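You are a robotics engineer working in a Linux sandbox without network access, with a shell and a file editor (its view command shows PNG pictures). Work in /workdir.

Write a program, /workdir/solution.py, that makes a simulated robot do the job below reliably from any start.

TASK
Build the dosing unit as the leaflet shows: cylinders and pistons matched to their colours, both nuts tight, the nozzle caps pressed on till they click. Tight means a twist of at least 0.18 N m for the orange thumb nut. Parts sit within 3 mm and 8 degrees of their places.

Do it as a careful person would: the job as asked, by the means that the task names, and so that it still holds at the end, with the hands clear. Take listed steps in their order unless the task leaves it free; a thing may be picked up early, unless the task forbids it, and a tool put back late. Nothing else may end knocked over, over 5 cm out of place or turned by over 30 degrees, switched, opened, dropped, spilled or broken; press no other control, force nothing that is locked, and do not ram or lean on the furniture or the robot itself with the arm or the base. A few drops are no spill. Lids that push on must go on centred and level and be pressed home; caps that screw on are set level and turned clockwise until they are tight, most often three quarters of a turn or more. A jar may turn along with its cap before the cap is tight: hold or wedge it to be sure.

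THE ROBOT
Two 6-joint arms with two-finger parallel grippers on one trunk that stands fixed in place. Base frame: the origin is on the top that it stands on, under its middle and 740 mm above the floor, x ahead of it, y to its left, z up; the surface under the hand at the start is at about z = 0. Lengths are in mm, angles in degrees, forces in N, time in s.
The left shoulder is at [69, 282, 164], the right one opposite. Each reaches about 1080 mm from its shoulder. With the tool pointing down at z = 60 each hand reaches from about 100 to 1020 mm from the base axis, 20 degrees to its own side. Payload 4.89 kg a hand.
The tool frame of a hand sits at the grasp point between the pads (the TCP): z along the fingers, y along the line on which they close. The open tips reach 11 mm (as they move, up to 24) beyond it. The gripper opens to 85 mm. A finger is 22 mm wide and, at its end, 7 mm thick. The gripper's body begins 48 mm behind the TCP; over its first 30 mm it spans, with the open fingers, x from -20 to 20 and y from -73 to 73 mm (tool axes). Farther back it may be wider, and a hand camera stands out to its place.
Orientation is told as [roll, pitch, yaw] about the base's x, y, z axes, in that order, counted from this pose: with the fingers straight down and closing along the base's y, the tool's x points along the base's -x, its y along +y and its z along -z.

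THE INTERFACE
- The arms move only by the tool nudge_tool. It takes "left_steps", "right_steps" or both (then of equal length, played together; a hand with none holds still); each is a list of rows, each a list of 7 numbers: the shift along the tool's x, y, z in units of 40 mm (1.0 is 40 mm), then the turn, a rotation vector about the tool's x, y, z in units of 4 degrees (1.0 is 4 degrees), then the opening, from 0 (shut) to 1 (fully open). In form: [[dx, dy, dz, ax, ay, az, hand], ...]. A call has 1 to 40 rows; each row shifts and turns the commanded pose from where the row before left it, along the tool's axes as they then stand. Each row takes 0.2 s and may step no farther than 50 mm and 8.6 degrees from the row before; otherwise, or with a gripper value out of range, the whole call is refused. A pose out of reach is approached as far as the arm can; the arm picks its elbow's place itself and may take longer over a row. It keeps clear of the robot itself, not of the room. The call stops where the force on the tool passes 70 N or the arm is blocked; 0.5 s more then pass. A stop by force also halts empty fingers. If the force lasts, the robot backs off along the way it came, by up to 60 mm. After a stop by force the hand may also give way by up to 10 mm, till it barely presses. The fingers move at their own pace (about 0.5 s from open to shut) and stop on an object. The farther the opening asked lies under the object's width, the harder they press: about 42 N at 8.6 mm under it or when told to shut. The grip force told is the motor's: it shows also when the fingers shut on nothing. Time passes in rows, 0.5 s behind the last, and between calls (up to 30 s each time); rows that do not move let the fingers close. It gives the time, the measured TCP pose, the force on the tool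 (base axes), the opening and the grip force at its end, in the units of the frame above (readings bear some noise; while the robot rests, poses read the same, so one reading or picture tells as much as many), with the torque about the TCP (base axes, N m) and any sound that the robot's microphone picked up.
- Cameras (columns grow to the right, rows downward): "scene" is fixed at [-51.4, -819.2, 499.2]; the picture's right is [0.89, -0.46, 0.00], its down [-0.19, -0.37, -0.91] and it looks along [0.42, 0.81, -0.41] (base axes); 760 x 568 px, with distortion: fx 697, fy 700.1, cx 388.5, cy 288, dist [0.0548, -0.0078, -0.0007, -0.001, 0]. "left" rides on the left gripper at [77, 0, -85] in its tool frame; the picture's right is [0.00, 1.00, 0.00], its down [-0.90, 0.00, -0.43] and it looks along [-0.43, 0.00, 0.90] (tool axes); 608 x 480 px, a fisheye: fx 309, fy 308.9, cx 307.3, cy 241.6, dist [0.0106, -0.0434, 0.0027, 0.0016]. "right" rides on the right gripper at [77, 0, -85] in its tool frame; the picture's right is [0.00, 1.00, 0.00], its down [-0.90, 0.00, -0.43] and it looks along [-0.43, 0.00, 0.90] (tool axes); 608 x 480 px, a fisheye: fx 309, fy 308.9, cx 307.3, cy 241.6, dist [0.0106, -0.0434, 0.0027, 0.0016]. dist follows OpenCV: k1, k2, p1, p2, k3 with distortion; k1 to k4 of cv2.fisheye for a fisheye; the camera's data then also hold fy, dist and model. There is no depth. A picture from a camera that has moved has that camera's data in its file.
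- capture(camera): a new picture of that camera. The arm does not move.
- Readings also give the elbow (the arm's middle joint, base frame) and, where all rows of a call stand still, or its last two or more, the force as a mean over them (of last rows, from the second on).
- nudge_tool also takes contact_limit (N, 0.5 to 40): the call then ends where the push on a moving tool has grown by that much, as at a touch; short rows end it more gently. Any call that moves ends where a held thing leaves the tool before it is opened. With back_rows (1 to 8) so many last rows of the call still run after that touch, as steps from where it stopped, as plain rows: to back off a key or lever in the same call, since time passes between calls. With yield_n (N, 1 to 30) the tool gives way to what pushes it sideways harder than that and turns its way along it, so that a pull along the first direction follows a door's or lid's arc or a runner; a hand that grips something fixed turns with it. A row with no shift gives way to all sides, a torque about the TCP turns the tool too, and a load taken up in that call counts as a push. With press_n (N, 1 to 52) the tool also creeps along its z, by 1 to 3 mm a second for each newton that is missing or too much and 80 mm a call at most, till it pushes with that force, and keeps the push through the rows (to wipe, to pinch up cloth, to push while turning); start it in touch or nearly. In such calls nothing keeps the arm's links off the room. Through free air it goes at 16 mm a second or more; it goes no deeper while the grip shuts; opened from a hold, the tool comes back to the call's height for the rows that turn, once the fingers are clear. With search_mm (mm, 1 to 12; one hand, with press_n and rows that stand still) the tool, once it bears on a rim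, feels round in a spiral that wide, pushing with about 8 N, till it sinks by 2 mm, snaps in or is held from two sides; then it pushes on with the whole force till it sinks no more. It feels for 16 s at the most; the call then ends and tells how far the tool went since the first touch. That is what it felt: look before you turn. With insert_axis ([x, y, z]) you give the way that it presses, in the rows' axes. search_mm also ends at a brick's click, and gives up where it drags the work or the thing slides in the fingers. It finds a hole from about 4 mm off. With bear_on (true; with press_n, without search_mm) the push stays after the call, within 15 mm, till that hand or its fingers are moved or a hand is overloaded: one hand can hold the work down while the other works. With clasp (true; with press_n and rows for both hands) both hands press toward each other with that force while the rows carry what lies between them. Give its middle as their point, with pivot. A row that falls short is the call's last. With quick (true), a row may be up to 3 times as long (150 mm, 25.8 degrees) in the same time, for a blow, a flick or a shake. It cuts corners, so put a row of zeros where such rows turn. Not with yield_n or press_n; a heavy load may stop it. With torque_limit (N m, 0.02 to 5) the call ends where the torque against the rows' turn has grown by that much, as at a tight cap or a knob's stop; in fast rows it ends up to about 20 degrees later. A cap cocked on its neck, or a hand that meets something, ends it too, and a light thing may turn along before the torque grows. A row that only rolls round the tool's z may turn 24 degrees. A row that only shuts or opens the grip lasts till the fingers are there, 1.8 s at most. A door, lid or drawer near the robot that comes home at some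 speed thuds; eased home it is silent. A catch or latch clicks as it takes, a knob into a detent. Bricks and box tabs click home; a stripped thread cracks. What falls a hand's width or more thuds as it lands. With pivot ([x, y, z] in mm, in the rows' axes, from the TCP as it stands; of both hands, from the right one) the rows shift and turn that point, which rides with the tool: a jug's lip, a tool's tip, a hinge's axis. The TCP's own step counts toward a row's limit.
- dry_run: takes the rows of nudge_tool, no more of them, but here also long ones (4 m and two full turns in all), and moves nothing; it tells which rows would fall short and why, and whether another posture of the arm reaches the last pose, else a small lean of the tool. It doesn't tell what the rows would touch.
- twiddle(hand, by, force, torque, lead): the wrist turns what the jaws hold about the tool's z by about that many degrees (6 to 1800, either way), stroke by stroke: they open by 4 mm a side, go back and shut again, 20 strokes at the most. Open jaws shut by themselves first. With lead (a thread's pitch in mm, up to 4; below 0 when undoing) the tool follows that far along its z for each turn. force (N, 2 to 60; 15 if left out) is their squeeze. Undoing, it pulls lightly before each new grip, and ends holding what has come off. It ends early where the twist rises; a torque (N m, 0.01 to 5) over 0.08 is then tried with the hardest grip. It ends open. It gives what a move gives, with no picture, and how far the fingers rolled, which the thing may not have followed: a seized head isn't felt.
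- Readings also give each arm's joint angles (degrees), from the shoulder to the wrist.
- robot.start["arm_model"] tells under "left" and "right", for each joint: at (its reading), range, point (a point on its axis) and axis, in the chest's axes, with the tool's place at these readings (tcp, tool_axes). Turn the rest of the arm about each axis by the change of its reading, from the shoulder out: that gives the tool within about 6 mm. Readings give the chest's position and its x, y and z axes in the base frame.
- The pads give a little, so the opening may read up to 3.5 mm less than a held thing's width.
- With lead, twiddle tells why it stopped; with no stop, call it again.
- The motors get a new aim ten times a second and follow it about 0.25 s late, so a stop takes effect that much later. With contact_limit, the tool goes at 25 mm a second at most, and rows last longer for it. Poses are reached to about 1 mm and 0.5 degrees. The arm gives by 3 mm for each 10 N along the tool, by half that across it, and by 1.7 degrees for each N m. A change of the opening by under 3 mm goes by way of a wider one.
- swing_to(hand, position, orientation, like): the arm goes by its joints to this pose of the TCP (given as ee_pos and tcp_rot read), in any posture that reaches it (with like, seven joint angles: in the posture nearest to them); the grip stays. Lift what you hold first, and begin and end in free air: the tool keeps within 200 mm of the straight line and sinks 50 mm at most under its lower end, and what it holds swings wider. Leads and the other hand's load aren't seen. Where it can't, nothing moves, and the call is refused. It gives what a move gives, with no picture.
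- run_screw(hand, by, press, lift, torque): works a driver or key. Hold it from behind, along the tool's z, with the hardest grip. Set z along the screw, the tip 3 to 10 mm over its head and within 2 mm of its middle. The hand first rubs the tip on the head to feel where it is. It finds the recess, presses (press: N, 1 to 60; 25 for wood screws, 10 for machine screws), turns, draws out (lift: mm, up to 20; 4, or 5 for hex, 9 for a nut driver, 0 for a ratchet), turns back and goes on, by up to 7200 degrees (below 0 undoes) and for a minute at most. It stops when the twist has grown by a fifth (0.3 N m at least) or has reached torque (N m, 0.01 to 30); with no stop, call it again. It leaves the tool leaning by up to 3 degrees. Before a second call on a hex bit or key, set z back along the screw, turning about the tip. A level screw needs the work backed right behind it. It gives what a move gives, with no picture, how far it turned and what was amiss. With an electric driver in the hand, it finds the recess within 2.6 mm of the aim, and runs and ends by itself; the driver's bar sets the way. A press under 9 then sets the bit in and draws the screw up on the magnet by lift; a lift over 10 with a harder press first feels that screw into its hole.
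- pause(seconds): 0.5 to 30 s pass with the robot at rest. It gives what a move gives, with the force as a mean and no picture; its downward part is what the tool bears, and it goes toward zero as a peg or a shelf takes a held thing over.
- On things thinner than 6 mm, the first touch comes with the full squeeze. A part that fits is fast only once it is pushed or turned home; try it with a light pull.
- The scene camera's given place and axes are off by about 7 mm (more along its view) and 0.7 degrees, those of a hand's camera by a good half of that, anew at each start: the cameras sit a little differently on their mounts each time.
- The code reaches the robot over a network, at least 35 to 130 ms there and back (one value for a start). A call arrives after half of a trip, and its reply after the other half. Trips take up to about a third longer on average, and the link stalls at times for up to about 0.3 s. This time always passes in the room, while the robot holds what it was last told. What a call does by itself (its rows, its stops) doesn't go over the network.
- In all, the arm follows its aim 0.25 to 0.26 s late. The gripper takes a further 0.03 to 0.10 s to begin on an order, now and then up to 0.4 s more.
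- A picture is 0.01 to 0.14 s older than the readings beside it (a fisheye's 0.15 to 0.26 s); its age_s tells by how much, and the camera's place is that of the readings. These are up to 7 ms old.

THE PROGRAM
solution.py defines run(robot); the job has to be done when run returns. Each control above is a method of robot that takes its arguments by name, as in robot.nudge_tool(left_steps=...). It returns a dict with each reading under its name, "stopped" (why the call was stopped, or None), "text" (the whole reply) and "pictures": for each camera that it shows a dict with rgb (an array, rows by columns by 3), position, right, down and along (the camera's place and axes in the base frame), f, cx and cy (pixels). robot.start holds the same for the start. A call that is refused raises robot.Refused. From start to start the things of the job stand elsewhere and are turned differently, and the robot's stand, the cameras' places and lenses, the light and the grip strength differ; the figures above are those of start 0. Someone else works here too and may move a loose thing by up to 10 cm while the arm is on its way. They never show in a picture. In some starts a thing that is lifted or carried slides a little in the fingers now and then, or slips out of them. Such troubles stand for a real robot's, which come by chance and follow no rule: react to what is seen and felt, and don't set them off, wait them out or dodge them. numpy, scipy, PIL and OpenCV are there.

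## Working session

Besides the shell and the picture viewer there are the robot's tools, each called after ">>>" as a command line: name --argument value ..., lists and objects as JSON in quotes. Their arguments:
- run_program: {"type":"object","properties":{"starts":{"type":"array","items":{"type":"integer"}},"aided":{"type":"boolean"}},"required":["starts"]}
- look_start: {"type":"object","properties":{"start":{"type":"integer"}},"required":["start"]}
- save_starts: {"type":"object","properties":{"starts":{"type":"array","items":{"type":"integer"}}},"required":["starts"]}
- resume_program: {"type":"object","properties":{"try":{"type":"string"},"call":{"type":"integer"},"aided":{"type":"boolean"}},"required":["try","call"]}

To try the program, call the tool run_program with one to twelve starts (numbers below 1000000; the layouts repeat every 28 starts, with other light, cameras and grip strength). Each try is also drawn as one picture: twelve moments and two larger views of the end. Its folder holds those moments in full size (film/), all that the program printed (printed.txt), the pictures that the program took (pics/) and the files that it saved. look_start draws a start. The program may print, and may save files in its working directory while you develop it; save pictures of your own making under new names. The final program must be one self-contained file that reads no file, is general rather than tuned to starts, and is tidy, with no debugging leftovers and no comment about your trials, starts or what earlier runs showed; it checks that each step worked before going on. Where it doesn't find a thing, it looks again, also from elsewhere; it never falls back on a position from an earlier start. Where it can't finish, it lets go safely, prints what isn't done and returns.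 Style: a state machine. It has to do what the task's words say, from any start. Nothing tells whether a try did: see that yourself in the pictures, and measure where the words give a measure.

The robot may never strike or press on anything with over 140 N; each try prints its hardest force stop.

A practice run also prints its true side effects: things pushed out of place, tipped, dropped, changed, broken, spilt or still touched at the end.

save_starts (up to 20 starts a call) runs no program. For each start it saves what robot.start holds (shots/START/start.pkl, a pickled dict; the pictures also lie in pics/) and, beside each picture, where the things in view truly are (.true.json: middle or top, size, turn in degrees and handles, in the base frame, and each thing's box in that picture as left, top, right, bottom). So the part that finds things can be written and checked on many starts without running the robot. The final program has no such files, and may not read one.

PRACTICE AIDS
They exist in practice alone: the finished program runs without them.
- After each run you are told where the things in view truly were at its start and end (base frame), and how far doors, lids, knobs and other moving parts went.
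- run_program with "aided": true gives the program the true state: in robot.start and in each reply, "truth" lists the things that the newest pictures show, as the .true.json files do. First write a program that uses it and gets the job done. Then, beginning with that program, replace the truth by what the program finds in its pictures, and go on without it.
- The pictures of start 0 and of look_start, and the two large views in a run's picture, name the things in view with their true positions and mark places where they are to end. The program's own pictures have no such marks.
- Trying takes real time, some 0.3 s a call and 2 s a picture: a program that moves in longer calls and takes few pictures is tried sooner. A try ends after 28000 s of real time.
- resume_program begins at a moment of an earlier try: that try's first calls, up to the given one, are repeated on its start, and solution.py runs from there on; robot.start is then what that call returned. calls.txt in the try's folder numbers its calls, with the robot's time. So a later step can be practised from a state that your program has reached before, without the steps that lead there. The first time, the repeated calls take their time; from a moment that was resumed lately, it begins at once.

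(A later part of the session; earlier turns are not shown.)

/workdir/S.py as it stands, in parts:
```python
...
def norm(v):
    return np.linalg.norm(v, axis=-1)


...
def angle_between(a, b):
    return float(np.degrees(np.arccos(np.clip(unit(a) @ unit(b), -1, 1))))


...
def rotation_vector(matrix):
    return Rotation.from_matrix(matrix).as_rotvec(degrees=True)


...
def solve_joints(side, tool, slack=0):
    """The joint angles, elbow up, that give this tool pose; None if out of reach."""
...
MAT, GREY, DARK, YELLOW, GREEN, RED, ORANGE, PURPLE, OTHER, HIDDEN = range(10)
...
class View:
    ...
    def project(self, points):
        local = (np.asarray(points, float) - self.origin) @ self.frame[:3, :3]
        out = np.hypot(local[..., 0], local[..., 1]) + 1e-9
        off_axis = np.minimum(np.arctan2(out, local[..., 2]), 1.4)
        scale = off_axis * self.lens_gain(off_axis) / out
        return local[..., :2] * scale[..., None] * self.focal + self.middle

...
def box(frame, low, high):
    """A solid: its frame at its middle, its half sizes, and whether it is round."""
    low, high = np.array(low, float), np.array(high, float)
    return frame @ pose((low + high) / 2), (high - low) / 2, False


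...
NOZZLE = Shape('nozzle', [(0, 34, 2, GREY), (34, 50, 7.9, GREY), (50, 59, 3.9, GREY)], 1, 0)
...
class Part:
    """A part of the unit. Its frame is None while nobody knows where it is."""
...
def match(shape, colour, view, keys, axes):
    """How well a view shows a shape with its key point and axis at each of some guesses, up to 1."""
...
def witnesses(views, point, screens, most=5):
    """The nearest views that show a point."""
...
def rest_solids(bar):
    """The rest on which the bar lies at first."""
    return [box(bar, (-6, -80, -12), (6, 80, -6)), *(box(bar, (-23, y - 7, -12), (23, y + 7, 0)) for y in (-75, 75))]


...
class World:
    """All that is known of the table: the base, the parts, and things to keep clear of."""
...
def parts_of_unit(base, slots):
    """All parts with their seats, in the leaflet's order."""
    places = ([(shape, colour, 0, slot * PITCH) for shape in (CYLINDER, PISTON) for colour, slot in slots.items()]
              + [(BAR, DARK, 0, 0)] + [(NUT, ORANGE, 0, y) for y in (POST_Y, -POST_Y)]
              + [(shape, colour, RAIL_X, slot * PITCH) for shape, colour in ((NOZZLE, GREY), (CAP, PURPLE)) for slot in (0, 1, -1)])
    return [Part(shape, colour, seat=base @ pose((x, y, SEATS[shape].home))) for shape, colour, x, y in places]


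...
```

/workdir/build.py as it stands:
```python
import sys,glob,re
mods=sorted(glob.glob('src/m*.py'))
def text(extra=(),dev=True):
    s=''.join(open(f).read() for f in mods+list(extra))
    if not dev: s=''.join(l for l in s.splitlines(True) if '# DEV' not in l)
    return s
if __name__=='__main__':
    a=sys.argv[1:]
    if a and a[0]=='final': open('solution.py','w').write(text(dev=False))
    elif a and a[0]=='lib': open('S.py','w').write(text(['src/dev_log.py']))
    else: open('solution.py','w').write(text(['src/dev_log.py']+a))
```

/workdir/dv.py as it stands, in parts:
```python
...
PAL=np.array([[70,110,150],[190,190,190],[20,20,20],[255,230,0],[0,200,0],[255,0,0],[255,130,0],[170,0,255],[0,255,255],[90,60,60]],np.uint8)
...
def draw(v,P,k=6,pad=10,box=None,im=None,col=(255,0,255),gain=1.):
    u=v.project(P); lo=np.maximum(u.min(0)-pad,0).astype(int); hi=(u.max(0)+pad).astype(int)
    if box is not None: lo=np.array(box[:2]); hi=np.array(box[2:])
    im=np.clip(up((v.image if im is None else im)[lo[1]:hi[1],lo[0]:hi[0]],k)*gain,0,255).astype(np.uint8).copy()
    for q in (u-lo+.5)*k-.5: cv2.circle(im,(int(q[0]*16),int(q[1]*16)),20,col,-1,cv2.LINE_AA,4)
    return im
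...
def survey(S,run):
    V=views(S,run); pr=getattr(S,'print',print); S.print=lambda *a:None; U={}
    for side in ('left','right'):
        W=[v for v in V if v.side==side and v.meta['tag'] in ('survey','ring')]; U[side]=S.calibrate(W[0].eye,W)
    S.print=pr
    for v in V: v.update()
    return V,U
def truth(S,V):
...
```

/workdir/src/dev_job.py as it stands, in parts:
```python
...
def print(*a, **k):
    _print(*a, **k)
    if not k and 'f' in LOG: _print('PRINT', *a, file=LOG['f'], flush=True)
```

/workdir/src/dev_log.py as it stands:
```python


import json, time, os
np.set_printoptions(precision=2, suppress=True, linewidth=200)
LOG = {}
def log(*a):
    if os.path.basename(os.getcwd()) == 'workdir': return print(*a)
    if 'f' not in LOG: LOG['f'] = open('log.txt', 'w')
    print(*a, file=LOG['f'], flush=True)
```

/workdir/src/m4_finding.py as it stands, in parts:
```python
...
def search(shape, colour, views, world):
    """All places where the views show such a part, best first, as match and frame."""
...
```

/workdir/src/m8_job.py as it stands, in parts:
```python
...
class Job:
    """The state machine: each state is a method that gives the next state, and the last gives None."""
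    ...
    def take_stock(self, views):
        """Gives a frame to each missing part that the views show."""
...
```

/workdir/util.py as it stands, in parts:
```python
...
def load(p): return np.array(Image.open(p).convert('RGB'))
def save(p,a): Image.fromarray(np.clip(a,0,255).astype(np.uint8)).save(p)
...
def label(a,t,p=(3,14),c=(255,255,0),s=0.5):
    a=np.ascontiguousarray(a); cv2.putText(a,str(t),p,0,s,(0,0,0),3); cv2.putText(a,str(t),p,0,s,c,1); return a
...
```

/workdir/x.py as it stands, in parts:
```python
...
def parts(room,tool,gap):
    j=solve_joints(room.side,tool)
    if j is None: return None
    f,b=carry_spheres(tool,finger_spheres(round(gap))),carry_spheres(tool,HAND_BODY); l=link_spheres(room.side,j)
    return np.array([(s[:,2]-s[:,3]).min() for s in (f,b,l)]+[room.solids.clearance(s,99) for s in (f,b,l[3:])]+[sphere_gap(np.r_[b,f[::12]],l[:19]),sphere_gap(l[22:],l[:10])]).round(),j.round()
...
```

```bash
cd /workdir && python3 build.py lib && cat > t_b.py <<'E'
from S import *
import pickle
O=pickle.load(open('runs/014_start2803/band.pkl','rb'))
j0=solve_joints('right',O[0][1])-O[0][3]
last=None
for tag,aim,tool,j,t in O:
    ja,jt=solve_joints('right',aim),solve_joints('right',tool)
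    d=ja-last if last is not None else ja*0; last=ja
    if tag in('y','z','away'): continue
    print(f'{tag:7s}',(tool-aim)[:3,3],rotation_vector(tool[:3,:3]@aim[:3,:3].T).round(1),'jerr',jt-ja, 'dcmd',np.sign(d.round(3)).astype(int))
E
python3 t_b.py
```

```text
start   [0. 0. 0.] [0. 0. 0.] jerr [0. 0. 0. 0. 0. 0.] dcmd [0 0 0 0 0 0]
big     [ 0.1  1.9 -2.5] [-0.2 -0.3 -0.3] jerr [0.43 0.24 0.25 0.68 0.25 0.73] dcmd [ 1  1  1  1 -1 -1]
still   [ 0.3  1.6 -2.4] [-0.  -0.3 -0.4] jerr [0.3  0.17 0.31 0.73 0.13 0.7 ] dcmd [0 0 0 0 0 0]
still   [ 0.3  1.5 -2.4] [-0.  -0.3 -0.4] jerr [0.28 0.15 0.32 0.72 0.13 0.68] dcmd [0 0 0 0 0 0]
x       [ 0.85  0.3  -1.4 ] [-0.  -0.3 -0.4] jerr [0.08 0.06 0.23 0.55 0.13 0.48] dcmd [-1  1 -1  1  0 -1]
x       [ 0.5  0.3 -1.6] [-0.  -0.3 -0.4] jerr [0.1  0.03 0.29 0.57 0.13 0.5 ] dcmd [-1  1 -1  1  0 -1]
x       [ 0.25  0.3  -1.6 ] [-0.  -0.3 -0.4] jerr [ 0.11 -0.    0.31  0.56  0.13  0.51] dcmd [-1  1 -1  1  0 -1]
x       [ 1.1  0.  -0.4] [-0.  -0.3 -0.4] jerr [0.02 0.03 0.11 0.39 0.13 0.42] dcmd [-1  1 -1  1  0 -1]
x       [ 0.75  0.   -0.5 ] [-0.  -0.3 -0.4] jerr [ 0.04 -0.01  0.15  0.39  0.13  0.44] dcmd [-1  1 -1  1  0 -1]
x       [ 0.5  0.  -0.5] [-0.  -0.3 -0.4] jerr [ 0.05 -0.04  0.17  0.38  0.13  0.45] dcmd [-1  1 -1  1  0 -1]
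x       [ 0.15  0.1  -1.5 ] [-0.  -0.3 -0.4] jerr [ 0.09 -0.04  0.32  0.53  0.13  0.49] dcmd [-1  1 -1  1  0 -1]
x       [-0.2 -0.1 -0.4] [-0.  -0.3 -0.4] jerr [ 0.08 -0.14  0.22  0.34  0.13  0.48] dcmd [-1  1 -1  1  0 -1]
x       [ 0.75 -0.3  -1.7 ] [-0.  -0.3 -0.4] jerr [-0.   -0.    0.32  0.57  0.13  0.4 ] dcmd [-1  1 -1  1  0 -1]
x       [ 0.7  0.8 -0.7] [-0.  -0.3 -0.4] jerr [0.16 0.07 0.12 0.44 0.13 0.56] dcmd [-1  1 -1  1  0 -1]
x       [ 0.85 -0.3  -0.6 ] [-0.  -0.3 -0.4] jerr [-0.01 -0.03  0.17  0.4   0.13  0.39] dcmd [ 1 -1  1 -1  0  1]
x       [ 1.1 -0.2 -0.7] [-0.  -0.3 -0.4] jerr [-0.01  0.02  0.16  0.43  0.13  0.39] dcmd [ 1 -1  1 -1  0  1]
x       [ 1.35 -0.2  -0.7 ] [-0.  -0.3 -0.4] jerr [-0.02  0.05  0.14  0.44  0.13  0.38] dcmd [ 1 -1  1 -1  0  1]
x       [ 0.4 -0.1 -0.6] [-0.  -0.3 -0.4] jerr [ 0.05 -0.06  0.2   0.39  0.13  0.45] dcmd [ 1 -1  1 -1  0  1]
x       [ 0.75 -0.1  -0.7 ] [-0.  -0.3 -0.4] jerr [ 0.03 -0.01  0.18  0.42  0.13  0.43] dcmd [ 1 -1  1 -1  0  1]
x       [ 1.  -0.1 -0.7] [-0.  -0.3 -0.4] jerr [0.01 0.02 0.16 0.43 0.13 0.41] dcmd [ 1 -1  1 -1  0  1]
x       [ 1.25 -0.1  -0.7 ] [-0.  -0.3 -0.4] jerr [-0.    0.05  0.14  0.44  0.13  0.4 ] dcmd [ 1 -1  1 -1  0  1]
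x       [ 0.4  0.1 -0.3] [-0.  -0.3 -0.4] jerr [ 0.07 -0.05  0.14  0.35  0.13  0.47] dcmd [ 1 -1  1 -1  0  1]
x       [ 0.65  0.1  -0.2 ] [-0.  -0.3 -0.4] jerr [ 0.06 -0.02  0.11  0.34  0.13  0.46] dcmd [ 1 -1  1 -1  0  1]
x       [ 0.9  0.1 -0.2] [-0.  -0.3 -0.4] jerr [0.05 0.01 0.09 0.35 0.13 0.45] dcmd [ 1 -1  1 -1  0  1]
x       [-0.05 -0.4  -0.2 ] [-0.  -0.3 -0.4] jerr [ 0.03 -0.16  0.21  0.3   0.13  0.43] dcmd [ 1 -1  1 -1  0  1]
x       [ 0.3 -0.4 -0.2] [-0.  -0.3 -0.4] jerr [ 0.01 -0.11  0.18  0.31  0.13  0.41] dcmd [ 1 -1  1 -1  0  1]
x       [ 0.55 -0.4  -0.2 ] [-0.  -0.3 -0.4] jerr [-0.01 -0.09  0.16  0.32  0.13  0.39] dcmd [ 1 -1  1 -1  0  1]
x       [-0.3 -0.3 -0.1] [-0.  -0.3 -0.4] jerr [ 0.06 -0.18  0.21  0.28  0.13  0.46] dcmd [ 1 -1  1 -1  0  1]
x       [ 0.55 -0.6  -0.4 ] [-0.  -0.3 -0.4] jerr [-0.03 -0.1   0.2   0.35  0.13  0.37] dcmd [-1  1 -1  1  0 -1]
x       [0.4 0.4 0.8] [-0.  -0.3 -0.4] jerr [ 0.12 -0.05 -0.02  0.18  0.13  0.52] dcmd [-1  1 -1  1  0 -1]
x       [0.15 0.2  0.6 ] [-0.  -0.3 -0.4] jerr [ 0.1  -0.1   0.04  0.2   0.13  0.5 ] dcmd [-1  1 -1  1  0 -1]
x       [ 0.9 -0.2 -0.9] [-0.1 -0.2 -0.4] jerr [0.02 0.06 0.13 0.35 0.16 0.42] dcmd [-1  1 -1  1  0 -1]
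yaw     [0.5 0.9 0. ] [-0.  -0.3 -0.3] jerr [0.18 0.04 0.04 0.33 0.13 0.48] dcmd [0 0 0 0 0 1]
yaw     [ 0.5 -0.2  0.1] [-0.  -0.3 -0.2] jerr [ 0.03 -0.08  0.11  0.28  0.13  0.23] dcmd [0 0 0 0 0 1]
yaw     [ 0.5 -0.1  0.1] [-0.  -0.3 -0.1] jerr [ 0.04 -0.07  0.1   0.28  0.13  0.14] dcmd [0 0 0 0 0 1]
yaw     [ 0.5 -0.1  0.1] [-0.  -0.3 -0. ] jerr [ 0.04 -0.07  0.1   0.28  0.13  0.04] dcmd [0 0 0 0 0 1]
yaw     [-0.5  1.2 -0.1] [-0.  -0.3  0.1] jerr [ 0.28 -0.05  0.11  0.32  0.13  0.18] dcmd [0 0 0 0 0 1]
yaw     [-0.2  0.7 -0.2] [-0.  -0.3  0.2] jerr [ 0.2  -0.06  0.14  0.33  0.13 -0.  ] dcmd [0 0 0 0 0 1]
yaw     [ 0.1  0.7 -1.1] [-0.  -0.3 -0.2] jerr [0.18 0.01 0.23 0.48 0.13 0.38] dcmd [0 0 0 0 0 1]
yaw     [ 0.1  0.7 -1. ] [-0.  -0.3 -0.1] jerr [0.18 0.   0.21 0.47 0.13 0.28] dcmd [0 0 0 0 0 1]
yaw     [ 0.1  0.7 -1. ] [-0.  -0.3 -0. ] jerr [0.18 0.   0.21 0.47 0.13 0.18] dcmd [0 0 0 0 0 1]
yaw     [ 1.   0.4 -0.1] [-0.  -0.3  0.1] jerr [ 0.09  0.05  0.05  0.35  0.13 -0.01] dcmd [0 0 0 0 0 1]
yaw     [ 1.   0.4 -0.1] [-0.  -0.3 -0. ] jerr [0.09 0.05 0.05 0.35 0.13 0.09] dcmd [ 0  0  0  0  0 -1]
yaw     [ 1.   0.4 -0.1] [-0.  -0.3 -0.1] jerr [0.09 0.05 0.05 0.35 0.13 0.19] dcmd [ 0  0  0  0  0 -1]
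yaw     [ 0.7 -0.6 -0.1] [-0.  -0.3 -0.2] jerr [-0.04 -0.09  0.14  0.31  0.13  0.16] dcmd [ 0  0  0  0  0 -1]
yaw     [ 0.7 -0.5 -0.1] [-0.  -0.3 -0.3] jerr [-0.03 -0.08  0.14  0.31  0.13  0.27] dcmd [ 0  0  0  0  0 -1]
yaw     [ 0.2  0.5 -0.1] [-0.  -0.3 -0.4] jerr [ 0.15 -0.04  0.11  0.32  0.13  0.55] dcmd [ 0  0  0  0  0 -1]
yaw     [ 0.2  0.3 -0.2] [-0.  -0.3  0.1] jerr [ 0.11 -0.05  0.13  0.33  0.13  0.01] dcmd [ 0  0  0  0  0 -1]
yaw     [ 0.2  0.3 -0.2] [-0.  -0.3 -0.1] jerr [ 0.12 -0.05  0.13  0.33  0.13  0.22] dcmd [ 0  0  0  0  0 -1]
yaw     [ 0.2  0.3 -0.2] [-0.  -0.3 -0.2] jerr [ 0.12 -0.05  0.13  0.33  0.13  0.32] dcmd [ 0  0  0  0  0 -1]
yaw     [ 0.2  0.3 -0.2] [-0.  -0.3 -0.3] jerr [ 0.12 -0.05  0.13  0.33  0.13  0.42] dcmd [ 0  0  0  0  0 -1]
yaw     [ 0.2  0.3 -0.2] [-0.  -0.3 -0.4] jerr [ 0.12 -0.05  0.13  0.33  0.13  0.52] dcmd [ 0  0  0  0  0 -1]
yaw     [ 0.2  0.3 -0.2] [-0.  -0.3  0.1] jerr [ 0.11 -0.06  0.14  0.33  0.13  0.01] dcmd [ 0  0  0  0  0 -1]
yaw     [ 0.2  0.3 -0.2] [-0.  -0.3 -0.1] jerr [ 0.11 -0.05  0.14  0.33  0.13  0.21] dcmd [ 0  0  0  0  0 -1]
yaw     [ 0.2  0.3 -0.2] [-0.  -0.3 -0.2] jerr [ 0.11 -0.05  0.14  0.33  0.13  0.31] dcmd [ 0  0  0  0  0 -1]
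yaw     [ 0.2  0.3 -0.2] [-0.  -0.3 -0.3] jerr [ 0.11 -0.05  0.14  0.33  0.13  0.41] dcmd [ 0  0  0  0  0 -1]
yaw     [ 0.2  0.3 -0.2] [-0.  -0.3 -0.2] jerr [ 0.11 -0.05  0.14  0.33  0.13  0.31] dcmd [0 0 0 0 0 1]
yaw     [ 0.2  0.3 -0.2] [-0.  -0.3 -0.1] jerr [ 0.11 -0.05  0.14  0.33  0.13  0.21] dcmd [0 0 0 0 0 1]
yaw     [0.2 0.5 1. ] [-0.  -0.3 -0. ] jerr [ 0.14 -0.07 -0.03  0.15  0.13  0.14] dcmd [0 0 0 0 0 1]
yaw     [0.1 0.4 0.9] [-0.  -0.3  0.1] jerr [ 0.13 -0.09 -0.    0.16  0.13  0.03] dcmd [0 0 0 0 0 1]
gentle  [ 1.1 -0.3 -0.7] [ 0.1 -0.2  0.1] jerr [-0.15 -0.    0.15  0.34 -0.06 -0.25] dcmd [ 1  1  1  1 -1  1]
gentle  [0.  0.2 1.2] [-0.1  0.1  0.1] jerr [ 0.05  0.04 -0.24 -0.29  0.03 -0.05] dcmd [-1 -1  1 -1 -1 -1]
gentle  [-1.4 -1.  -0.4] [-0.3 -0.1 -0.2] jerr [ 0.14 -0.19  0.19  0.    0.32  0.34] dcmd [-1  1 -1 -1 -1 -1]
gentle  [ 1.5 -0.9  0.3] [-0.  -0.3  0.1] jerr [-0.13 -0.04  0.05  0.26  0.12 -0.23] dcmd [-1 -1 -1 -1  1  1]
gentle  [ 0.8 -0.2 -1.3] [-0.1 -0.1 -0.1] jerr [-0.01  0.12  0.12  0.27  0.09  0.09] dcmd [-1 -1  1 -1 -1 -1]
gentle  [-0.4 -0.6  0.4] [ 0.2 -0.1  0.2] jerr [-0.17 -0.25  0.16  0.06 -0.16 -0.37] dcmd [ 1  1 -1  1  1  1]
gentle  [ 1.1 -0.4 -0.3] [ 0.1  0.2 -0.2] jerr [-0.22  0.15 -0.11 -0.11 -0.16 -0.02] dcmd [ 1  1 -1 -1  1  1]
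gentle  [ 1.  -0.5 -0.6] [ 0.1 -0.  -0.1] jerr [-0.21  0.02  0.09  0.17 -0.13 -0.11] dcmd [-1 -1  1  1  1  1]
gentle  [2.4 0.1 0.2] [ 0.1 -0.3 -0. ] jerr [-0.12  0.11 -0.02  0.4  -0.   -0.12] dcmd [-1 -1  1  1 -1 -1]
gentle  [ 1.8  0.4 -0.8] [-0.1 -0.1  0.1] jerr [ 0.02  0.28 -0.07  0.24  0.09 -0.08] dcmd [-1  1 -1 -1  1 -1]
abrupt  [-0.7 -1.1 -0.3] [-0.1  0.1 -0.2] jerr [-0.1  -0.13  0.11 -0.11  0.03  0.1 ] dcmd [ 1  1  1  1 -1  1]
abrupt  [ 0.2 -0.7 -0.8] [-0.1  0.  -0.1] jerr [-0.03  0.04  0.07  0.05  0.13  0.07] dcmd [-1 -1  1  1 -1 -1]
abrupt  [-1.3 -0.5 -0.3] [-0.2 -0.1  0.1] jerr [ 0.13 -0.19  0.2   0.07  0.19  0.03] dcmd [-1 -1  1  1 -1  1]
abrupt  [-0.4 -0.2 -0.4] [-0.2 -0.1 -0.3] jerr [ 0.12 -0.05  0.11  0.12  0.19  0.42] dcmd [-1 -1  1 -1 -1 -1]
abrupt  [ 0.4 -0.8  0.9] [-0.1 -0.1 -0.1] jerr [-0.08 -0.06 -0.08 -0.11  0.09  0.02] dcmd [-1  1 -1 -1  1  1]
abrupt  [0.  0.1 0.8] [-0.1 -0.1 -0.1] jerr [ 0.08 -0.01 -0.1  -0.08  0.09  0.18] dcmd [-1 -1  1  1 -1 -1]
abrupt  [ 1.2 -1.2 -0.7] [-0.2 -0.2 -0. ] jerr [-0.05  0.05  0.09  0.24  0.28 -0.05] dcmd [-1 -1  1  1 -1  1]
abrupt  [ 1.2 -1.2 -0.2] [-0.1 -0.1 -0.1] jerr [-0.18  0.03  0.02  0.08  0.09 -0.08] dcmd [-1  1  1  1 -1  1]
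abrupt  [ 1.1 -0.4 -0.4] [ 0.   0.  -0.1] jerr [-0.12  0.1  -0.01  0.09  0.   -0.02] dcmd [-1  1 -1 -1  1 -1]
abrupt  [ 1.7 -0.5 -1.9] [-0.1  0.1 -0.2] jerr [-0.15  0.27  0.07  0.24  0.03  0.05] dcmd [1 1 1 1 1 1]
down1   [ 1.7 -0.5 -0.7] [ 0.   0.1 -0.2] jerr [-0.21  0.23 -0.09  0.01 -0.06 -0.01] dcmd [0 1 1 1 0 0]
down1   [ 1.8 -0.5 -0.8] [ 0.   0.1 -0.2] jerr [-0.21  0.25 -0.09  0.03 -0.06 -0.01] dcmd [0 1 1 1 0 0]
down1   [ 0.5 -0.3 -0.9] [-0.1  0.1 -0.2] jerr [-0.05  0.12  0.03  0.05  0.03  0.15] dcmd [0 1 1 1 0 0]
down1   [ 1.7 -0.7 -0.6] [ 0.   0.1 -0.2] jerr [-0.24  0.21 -0.09 -0.01 -0.06 -0.04] dcmd [0 1 1 1 0 0]
down1   [ 1.7 -0.5 -1. ] [ 0.   0.1 -0.2] jerr [-0.21  0.24 -0.06  0.06 -0.06 -0.01] dcmd [0 1 1 1 0 0]
down1   [ 1.7 -0.5  0.1] [-0.1  0.1 -0.2] jerr [-0.15  0.21 -0.19 -0.07  0.03  0.05] dcmd [0 1 1 1 0 0]
down1   [ 1.4 -1.4  0.2] [ 0.1  0.1 -0.2] jerr [-0.34  0.01 -0.05 -0.07 -0.09 -0.14] dcmd [0 1 1 1 0 0]
down1   [ 1.3 -1.3  1.3] [-0.1  0.1 -0.2] jerr [-0.24  0.04 -0.25 -0.3   0.03 -0.04] dcmd [0 1 1 1 0 0]
down10  [ 0.9 -0.1 -0.9] [-0.1  0.1 -0.2] jerr [-0.04  0.19 -0.03  0.07  0.03  0.16] dcmd [0 1 1 1 0 0]
down10  [0.9 0.  0.3] [-0.1  0.1 -0.2] jerr [-0.03  0.15 -0.18 -0.12  0.03  0.17] dcmd [0 1 1 1 0 0]
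down10  [ 0.9 -0.3 -0.5] [-0.1  0.1 -0.2] jerr [-0.07  0.16 -0.07  0.    0.03  0.13] dcmd [0 1 1 1 0 0]
```

```bash
cd /workdir && cat > t_m.py <<'E'
import sys,re,json,glob,numpy as np
d=glob.glob('runs/'+sys.argv[1]+'*')[0]; a,b=map(int,sys.argv[2:4]); pat=sys.argv[4] if len(sys.argv)>4 else ''
M={m['call']:m for m in map(json.loads,open(d+'/meta.jsonl'))}
L={int(l.split()[0]):l for l in open(d+'/moves.txt')}
for n in range(a,b+1):
    if n in M:
        m=M[n]; T=np.array(m['tool']); s=f'{n} PIC {m["tag"]}'
        if m.get('grip') is not None and m['truth']:
            sh=m['name'].split()[-1]; ln=dict(cylinder=55.8,piston=70.3,bar=8,nut=17.8,nozzle=59,cap=16)[sh]
            F=T@np.array(m['grip']); c=F[:3,3]+F[:3,2]*ln/2
            t=min(m['truth'],key=lambda t:np.linalg.norm(t['centre']-c)); s+=f' est {c.round(2)} true {t["centre"]} tilt {t.get("tilt")} {t["name"]}'
        print(s)
    elif n in L and re.search(pat,L[n]): print(re.sub(r'stopped in row (\d+).*',r'STOP\1',L[n].strip().replace('nudge_tool ','')))
E
python3 t_m.py 013_start2803 455 565 'stopped|snap'; python3 t_m.py 013_start2800 520 626 'stopped|snap'
```

```text
460 PIC grasp
462 PIC grasp est [ 489.27 -404.24    8.  ] true [490.0, -404.0, 8.0] tilt 0 purple nozzle cap
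464 PIC transfer est [ 488.67 -404.24   58.  ] true [489.0, -404.0, 58.0] tilt 0 purple nozzle cap
466 PIC transfer est [ 356.31 -158.61  122.4 ] true [357.0, -159.0, 123.0] tilt 0 purple nozzle cap
473 PIC insert est [ 355.68 -160.01  102.  ] true [356.0, -160.0, 102.0] tilt 0 purple nozzle cap
474 insert right 15 t 986.1 [356.2, -159.2, 114.9] [-0.2, 0.2, 15.2] F [0.4, 0.0, 1.4] M [-0.02, -0.02, -0.01] gap 16.1 35.2  STOP9
479 PIC insert est [ 357.94 -159.66  102.  ] true [358.0, -160.0, 102.0] tilt 0 purple nozzle cap
480 insert right 15 t 993.7 [357.2, -160.7, 115.3] [0.1, 0.6, 15.2] F [0.2, 0.7, -0.8] M [0.0, 0.01, 0.0] gap 16.1 35.1  STOP7
488 PIC insert est [ 356.54 -159.16  101.7 ] true [357.0, -159.0, 102.0] tilt 0 purple nozzle cap
489 insert right 15 t 1004.1 [357.6, -159.6, 115.0] [0.1, 0.6, 14.7] F [0.0, 0.8, 0.5] M [0.02, 0.0, 0.01] gap 16.1 34.5  STOP7
497 PIC insert est [ 355.01 -159.98  102.3 ] true [355.0, -160.0, 102.0] tilt 0 purple nozzle cap
498 insert right 16 t 1014.6 [355.7, -159.9, 114.7] [-0.1, 0.1, 15.2] F [0.3, 0.0, -0.5] M [0.0, -0.03, -0.05] gap 16.1 35.2  STOP8
504 PIC insert est [ 357.27 -160.85  101.9 ] true [358.0, -161.0, 102.0] tilt 0 purple nozzle cap
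505 insert right 15 t 1022.9 [357.6, -161.6, 115.6] [0.1, 0.5, 15.2] F [0.1, -0.2, 0.5] M [-0.01, 0.0, -0.03] gap 16.1 34.2  STOP7
513 PIC insert est [ 359.44 -160.46  102.3 ] true [360.0, -160.0, 102.0] tilt 0 purple nozzle cap
514 insert right 15 t 1033.0 [359.1, -159.2, 115.9] [0.1, 0.6, 15.2] F [0.1, -0.2, 0.5] M [-0.02, 0.01, 0.01] gap 16.1 34.7  STOP6
522 PIC insert est [ 357.61 -157.88  102.  ] true [358.0, -158.0, 102.0] tilt 0 purple nozzle cap
523 insert right 15 t 1043.5 [357.9, -158.2, 115.7] [-0.2, 0.1, 15.2] F [-0.3, 0.3, 0.8] M [0.02, 0.01, -0.05] gap 16.1 34.8  STOP8
531 PIC insert est [ 355.96 -158.56  101.3 ] true [356.0, -159.0, 101.0] tilt 0 purple nozzle cap
532 insert right 15 t 1054.2 [356.0, -158.2, 115.0] [-0.4, 0.0, 15.2] F [-0.2, -0.9, 1.0] M [-0.02, -0.02, 0.01] gap 16.1 34.7  STOP9
540 PIC insert est [ 356.06 -160.62  101.6 ] true [356.0, -161.0, 102.0] tilt 0 purple nozzle cap
541 insert right 15 t 1064.5 [355.2, -160.0, 115.2] [0.1, 0.3, 15.2] F [0.3, -0.1, 0.1] M [-0.03, -0.02, -0.01] gap 16.1 34.7  STOP7
549 PIC insert est [ 356.76 -161.92  101.6 ] true [357.0, -162.0, 102.0] tilt 0 purple nozzle cap
550 insert right 15 t 1074.8 [355.9, -161.4, 115.6] [0.1, 0.3, 15.2] F [0.9, -0.5, 0.9] M [0.02, 0.02, -0.01] gap 16.1 35.1  STOP7
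558 PIC insert est [ 357.89 -161.11  102.8 ] true [358.0, -161.0, 103.0] tilt 0 purple nozzle cap
559 insert right 16 t 1085.2 [358.2, -160.7, 116.4] [0.2, 0.4, 15.4] F [0.2, 0.3, 0.4] M [-0.02, -0.01, 0.01] gap 16.1 34.8  STOP8
561 PIC recover est [ 358.09 -161.41  100.9 ] true [358.0, -161.0, 101.0] tilt 0 purple nozzle cap
565 PIC find
520 PIC grasp
522 PIC grasp est [ 259.18 -194.33    8.  ] true [259.0, -194.0, 8.0] tilt 0 purple nozzle cap
524 PIC transfer est [ 257.88 -194.93   58.3 ] true [258.0, -195.0, 58.0] tilt 0 purple nozzle cap
526 PIC transfer est [ 358.32 -108.68  125.7 ] true [358.0, -109.0, 126.0] tilt 0 purple nozzle cap
533 PIC insert est [ 356.42 -109.68  101.6 ] true [357.0, -110.0, 102.0] tilt 0 purple nozzle cap
534 insert right 15 t 1105.3 [357.0, -109.5, 115.4] [0.1, 0.0, 30.2] F [-0.6, -0.1, 0.4] M [0.01, 0.04, 0.0] gap 15.9 34.6  STOP8
542 PIC insert est [ 358.78 -109.99  102.8 ] true [359.0, -110.0, 103.0] tilt 0 purple nozzle cap
543 insert right 16 t 1116.3 [357.4, -109.4, 115.8] [-0.2, 0.0, 30.0] F [0.3, -0.6, 0.8] M [-0.04, 0.02, 0.01] gap 15.9 35.0  STOP8
551 PIC insert est [ 357.57 -108.36  101.8 ] true [358.0, -108.0, 102.0] tilt 0 purple nozzle cap
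552 insert right 15 t 1127.0 [356.0, -108.3, 116.1] [-0.2, 0.0, 30.0] F [-0.1, -0.4, 1.0] M [0.0, 0.0, -0.02] gap 15.9 34.1  STOP7
560 PIC insert est [ 355.44 -110.08  101.2 ] true [356.0, -110.0, 101.0] tilt 0 purple nozzle cap
561 insert right 14 t 1139.0 [355.9, -109.9, 108.3] [-0.3, 0.1, 30.0] F [0.2, -1.2, 0.0] M [-0.02, 0.0, 0.0] gap 15.9 35.0 snap STOP14
562 PIC release est [ 356.25 -109.81   90.  ] true [357.0, -110.0, 90.0] tilt 0 purple nozzle cap
565 PIC release
567 PIC approach
574 PIC grasp
576 PIC grasp est [ 211.49 -336.64    8.  ] true [212.0, -337.0, 8.0] tilt 0 purple nozzle cap
578 PIC transfer est [ 210.59 -336.34   59.  ] true [211.0, -336.0, 59.0] tilt 0 purple nozzle cap
580 PIC transfer est [356.4  -56.05 123.91] true [357.0, -56.0, 124.0] tilt 0 purple nozzle cap
587 PIC insert est [356.   -55.58 101.1 ] true [356.0, -56.0, 101.0] tilt 0 purple nozzle cap
588 insert right 14 t 1171.0 [361.0, -54.0, 110.1] [0.1, 24.9, 30.2] F [-0.2, 0.7, 0.3] M [0.02, 0.0, -0.03] gap 16.0 35.0 snap STOP14
589 PIC release est [356.53 -56.56  89.79] true [357.0, -57.0, 90.0] tilt 0 purple nozzle cap
592 PIC release
594 PIC approach
600 PIC grasp
602 PIC grasp est [ 514.45 -381.71    8.  ] true [514.0, -382.0, 8.0] tilt 0 purple nozzle cap
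604 PIC transfer est [ 512.35 -380.91   57.7 ] true [513.0, -381.0, 58.0] tilt 0 purple nozzle cap
606 PIC transfer est [ 359.08 -163.97  125.4 ] true [359.0, -164.0, 125.0] tilt 1 purple nozzle cap
613 PIC insert est [ 357.65 -163.82  101.7 ] true [358.0, -164.0, 102.0] tilt 0 purple nozzle cap
614 insert right 15 t 1204.4 [358.9, -163.4, 115.5] [0.0, -0.1, 15.1] F [-1.9, -0.1, 1.3] M [0.03, -0.01, 0.0] gap 15.9 35.1  STOP8
622 PIC insert est [ 358.25 -163.92  102.7 ] true [358.0, -164.0, 103.0] tilt 0 purple nozzle cap
623 insert right 16 t 1216.6 [358.0, -164.0, 108.1] [0.0, -0.1, 14.9] F [0.0, 0.2, 1.1] M [-0.01, 0.0, -0.02] gap 15.9 34.9 snap STOP15
624 PIC release est [ 357.55 -164.12   89.9 ] true [358.0, -164.0, 90.0] tilt 0 purple nozzle cap
```

```bash
cd /workdir && grep -l search_mm runs/0*/solution.py | head; for r in 009 010 011; do echo == $r; grep -n "search_mm\|press_n" runs/${r}_start0/solution.py | cut -c1-220; grep -i -h "search\|felt\|spiral\|first touch" runs/${r}_start0/*.txt | cut -c1-420 | head -8; done
```

```text
runs/011_start0/solution.py
== 009
== 010
== 011
125:            r=L.send([[0,0,0,0,0,0,0]]*3,press_n=8,search_mm=4,insert_axis=[float(v) for v in L.R.T@-Z]); L.sync(); L.show('search'); log(L.p-p); A.cap('n45_s%d'%int(off[1]))
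search 81.6 left [339.0, -45.4, 90.7] [-0.3, -45.7, -29.2] F [-0.3, -1.4, 9.7] T [0.0, -0.14, 0.01] gap 15.7 42.1  {'the left tool went since the first touch': [-2.6, 1.3, -0.1]}
search 108.0 left [339.2, -47.8, 90.3] [2.6, -46.3, -31.6] F [16.7, 4.9, 9.2] T [0.13, -0.55, 0.15] gap 15.7 42.1  {'the left tool went since the first touch': [-2.0, -1.9, -0.6]}
search 120.5 left [338.3, -46.2, 90.7] [1.0, -45.8, -30.8] F [1.0, 0.6, 1.9] T [0.01, 0.05, -0.02] gap 16.0 41.7 stopped in row 3 (left hand): it sank and bears again, or is held from two sides; the commanded {'the left tool went since the first touch': [1.3, 0.3, -25.8], 'stopped in row 3 (left hand)': 'it sank and bears again, or is held from two sides; the commanded pose is now the measured one'}
```

```bash
cd /workdir && cat > t_p.py <<'E'
import sys,glob,os,json
from util import *
# montage of pictures of a run: t_p.py run scale crop(x0,y0,x1,y1|-) calls...
d=glob.glob('runs/'+sys.argv[1]+'*')[0]; k=float(sys.argv[2]); box=None if sys.argv[3]=='-' else list(map(int,sys.argv[3].split(',')))
M=[json.loads(l) for l in open(d+'/meta.jsonl')]
fs=sorted((f for f in glob.glob(d+'/pics/*.png') if not os.path.basename(f).startswith('000_')), key=lambda f:int(os.path.basename(f).split('_')[0]))
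F={m['call']:(f,m) for f,m in zip(fs,M)}; ims=[]
for c in map(int,sys.argv[4:]):
    f,m=F[min(F,key=lambda n:abs(n-c))]; im=load(f)
    if box: im=im[box[1]:box[3],box[0]:box[2]]
    im=cv2.resize(im,None,fx=k,fy=k,interpolation=cv2.INTER_CUBIC); ims.append(label(im.copy(),f'{m["call"]} {m["tag"]}',s=.5))
n=max(1,min(len(ims),1300//ims[0].shape[1]))
while len(ims)%n: ims.append(ims[0]*0)
save('v/p.png',np.vstack([np.hstack(ims[i:i+n]) for i in range(0,len(ims),n)]))
E
python3 t_p.py 013_start2801 1 - 193 196; grep -n "194 \|195 " runs/013_start2801/moves.txt | cut -c1-150
```

```text
123:194 grasp nudge_tool right 9 t 300.1 [276.4, -13.5, 38.3] [0.8, -0.1, 94.4] F [0.2, -0.5, -0.1] M [-0.02, -0.05, 0.02] gap 41.1 0.1  stopped in ro
```

View /workdir/v/p.png

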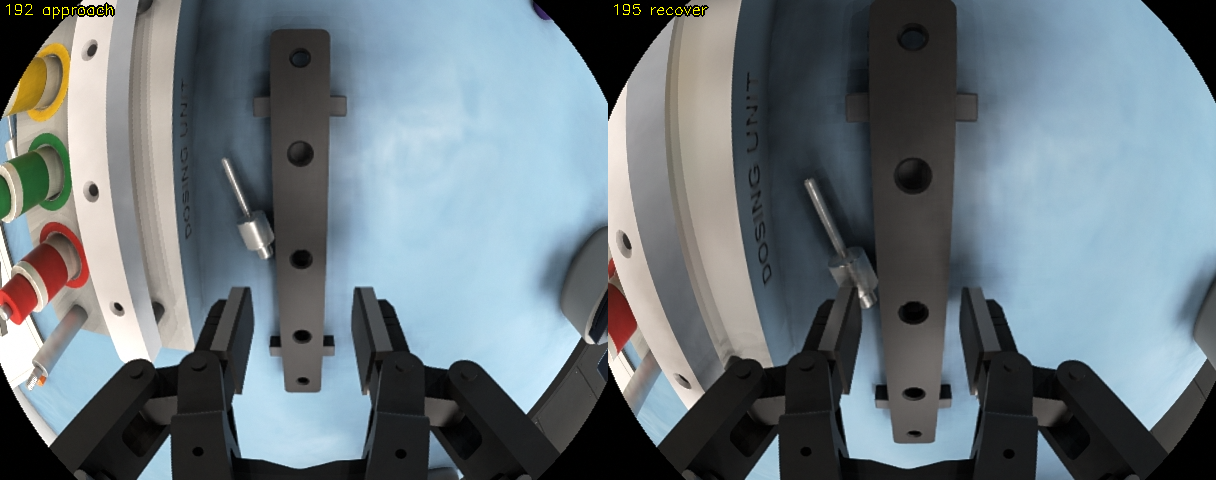

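```bash
cd /workdir && grep -H "None$" runs/013*/log.txt; grep -h "^   nozzle" runs/013_start2801/log.txt; cat > t_s.py <<'E'
import sys,re,json,glob,numpy as np
LN=dict(cylinder=55.8,piston=70.3,bar=8,nut=17.8,nozzle=59,cap=16)
for d in sorted(glob.glob('runs/'+sys.argv[1]+'*')):
    print(d); last=None
    for m in map(json.loads,open(d+'/meta.jsonl')):
        if m.get('grip') is None or not m['truth']: continue
        T=np.array(m['tool']); sh=m['name'].split()[-1]; F=T@np.array(m['grip']); c=F[:3,3]+F[:3,2]*LN[sh]/2
        C=[t for t in m['truth'] if sh in t['name']]
        if not C: print('  ',m['call'],m['tag'],m['name'],'not in view'); continue
        t=min(C,key=lambda t:np.linalg.norm(t['centre']-c)); e=(t['centre']-c)@T[:3,:3]; tilt=np.degrees(np.arccos(np.clip(F[2,2],-1,1)))
        if (np.linalg.norm(e)>float(sys.argv[2]) or abs(tilt-t.get('tilt',0))>2.5) and m['tag']!='release': print('  ',m['call'],m['tag'],m['name'],'err in tool',e.round(1),'tilt est/true',tilt.round(1),t.get('tilt'),'gap',m['gap'])
E
python3 t_s.py 013 1.2
```

```text
   nozzle (array([488.14, -75.54,   7.9 ]), array([-0.3 ,  0.96,  0.  ]))
   nozzle (array([216.47,  63.28,   7.9 ]), array([ 0.91, -0.42,  0.  ]))
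   nozzle (array([ 468.24, -411.07,    7.9 ]), array([-0.38,  0.93,  0.  ]))
runs/013_start2800
   272 grasp nut err in tool [ 0.2 -0.1 -2.1] tilt est/true 0.3 3 gap 27.9
   274 transfer nut err in tool [ 0.1 -0.4 -2.3] tilt est/true 0.3 2 gap 27.9
   276 transfer nut err in tool [-0.  -0.1 -2.2] tilt est/true 0.0 2 gap 27.9
   283 insert nut err in tool [ 0.6 -0.5 -2.6] tilt est/true 0.5 2 gap 27.9
   285 tighten nut err in tool [ 0.2 -0.1 -2.5] tilt est/true 0.4 0 gap 27.9
runs/013_start2801
   179 transfer red piston err in tool [-1.4 -0.2 -0.3] tilt est/true 0.2 0 gap 21.6
runs/013_start2803
   285 tighten nut err in tool [-0.3 -0.1 -1.2] tilt est/true 0.0 0 gap 28.2
```

```bash
cd /workdir && sed -i "s/    V=views(S,run); pr=getattr(S,'print',print); S.print=lambda \*a:None; U={}/    V=views(S,run,('survey','ring')); pr=S.log; S.log=lambda *a:None; U={}/; s/    S.print=pr/    S.log=pr/" dv.py && cat > t_z.py <<'E'
import S,time,sys
from S import *
from dv import *
# nozzle leads of a run's survey, with crops of a given place
run=sys.argv[1]; V,U=survey(S,run); T=truth(S,V)
job=Job.__new__(Job); job.false_leads=[]; w=job.world=World(U['right'][0],V); w.parts=parts_of_unit(*U['right'])
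w.parts=[p for p in w.parts if p.shape is not NOZZLE]; job.take_stock(V); w.fixtures+=rest_solids(w.parts[6].frame)
for m,f in search(NOZZLE,GREY,V,w):
    p=Part(NOZZLE,GREY,f); e=min(((norm(p.key-ft-ax*42),angle_between(ax,p.axis)) for s2,c2,ft,ax in T if s2 is NOZZLE)); print(round(m,2),p.key,p.axis,'e %.1f %.0f'%e)
ims=[]
for s2,c2,ft,ax in T:
    if s2 is NOZZLE:
        k=ft+ax*42; W=witnesses(V,k+8*Z,w.screens); print('true',k,ax,[round(match(NOZZLE,GREY,v,k[None],ax[None])[0],2) for v in W])
        if len(sys.argv)>2 and norm(k[:2]-eval(sys.argv[2]))<30:
            for v in W:
                u=v.project(ft+ax*30).astype(int); b=(max(u[0]-42,0),max(u[1]-42,0)); b=(*b,b[0]+84,b[1]+84)
                ims.append(np.vstack([cv2.resize(draw(v,np.array([ft,ft+ax*59]),3,box=b,im=im),(252,252)) for im in (v.image,PAL[v.slim])]))
if ims: save('v/p.png',np.hstack(ims))
E
python3 t_z.py 013_start2801 305,-34
```

```text
0.99 [489.36 -76.05   7.9 ] [-0.28  0.96  0.  ] e 1.0 1
0.96 [488.62 -77.08   7.9 ] [-0.31  0.95  0.  ] e 1.1 1
0.86 [212.86  64.99   7.9 ] [ 0.91 -0.41  0.  ] e 3.8 1
0.84 [ 467.69 -409.12    7.9 ] [-0.4   0.92  0.  ] e 333.7 7
0.81 [304.19 -26.33   7.9 ] [-0.35  0.94  0.  ] e 5.6 2
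0.78 [ 475.37 -428.44    7.9 ] [ 0.45 -0.89  0.  ] e 352.6 170
0.77 [ 477.43 -430.18    7.9 ] [ 0.38 -0.92  0.  ] e 354.3 175
0.76 [300.15 -21.34   7.9 ] [ 0.46 -0.89  0.  ] e 1.2 176
0.76 [299.77 -21.95   7.9 ] [ 0.44 -0.9   0.  ] e 0.7 177
0.75 [299.3 -21.6   7.9] [ 0.47 -0.89  0.  ] e 1.2 175
0.75 [299.5  -21.61   7.9 ] [ 0.48 -0.88  0.  ] e 1.1 174
0.75 [299.42 -21.61   7.9 ] [ 0.47 -0.88  0.  ] e 1.1 175
0.75 [300.51 -24.46   7.9 ] [ 0.46 -0.89  0.  ] e 2.0 176
0.67 [ 470.99 -414.23    7.9 ] [ 0.6 -0.8  0. ] e 338.6 160
0.53 [199.78  72.11   7.9 ] [-0.93  0.37  0.  ] e 18.5 179
0.52 [ 415.22 -427.09    7.9 ] [ 0.4  -0.92  0.  ] e 358.6 173
0.51 [ 416.06 -427.07    7.9 ] [ 0.38 -0.92  0.  ] e 358.4 175
0.51 [310.9  -44.38   7.9 ] [ 0.3  -0.95  0.  ] e 24.4 174
0.51 [311.44 -44.01   7.9 ] [ 0.33 -0.95  0.  ] e 24.3 176
0.51 [310.34 -43.33   7.9 ] [ 0.3  -0.95  0.  ] e 23.2 175
0.5 [ 414.7  -425.83    7.9 ] [ 0.36 -0.93  0.  ] e 357.5 176
0.5 [310.14 -45.03   7.9 ] [ 0.39 -0.92  0.  ] e 24.7 180
0.48 [-53.   437.27   7.9 ] [-0.46 -0.89  0.  ] e 460.3 94
0.46 [ 413.04 -419.01    7.9 ] [ 0.76 -0.65  0.  ] e 351.1 148
0.46 [ 499.32 -475.66    7.9 ] [ 0.27 -0.96  0.  ] e 399.8 179
0.42 [285.95   6.91   7.9 ] [ 0.03 -1.    0.  ] e 32.6 158
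0.41 [291.52 -46.7    7.9 ] [-0.06 -1.    0.  ] e 25.7 154
0.41 [286.19   6.02   7.9 ] [ 0.01 -1.    0.  ] e 31.7 157
0.41 [286.98   0.39   7.9 ] [ 0.03 -1.    0.  ] e 26.4 159
0.41 [290.92 -42.59   7.9 ] [-0.06 -1.    0.  ] e 22.1 153
0.41 [290.29 -42.05   7.9 ] [ 0.02 -1.    0.  ] e 21.9 158
0.41 [290.2  -33.04   7.9 ] [-0.14  0.99  0.  ] e 14.5 15
0.41 [291.04 -42.79   7.9 ] [-0.02 -1.    0.  ] e 22.2 156
0.4 [286.58   4.99   7.9 ] [ 0.04 -1.    0.  ] e 30.6 159
true [300.12 -22.49   8.  ] [-0.39  0.92  0.  ] [np.float64(0.94), np.float64(0.95), np.float64(0.9), np.float64(0.84), np.float64(0.94)]
true [216.51  64.12   8.  ] [ 0.92 -0.39  0.  ] [np.float64(0.72), np.float64(0.71), np.float64(0.6), np.float64(0.57), np.float64(0.76)]
true [488.35 -76.05   8.  ] [-0.29  0.96  0.  ] [np.float64(0.94), np.float64(0.97), np.float64(0.95), np.float64(0.82), np.float64(0.97)]
```

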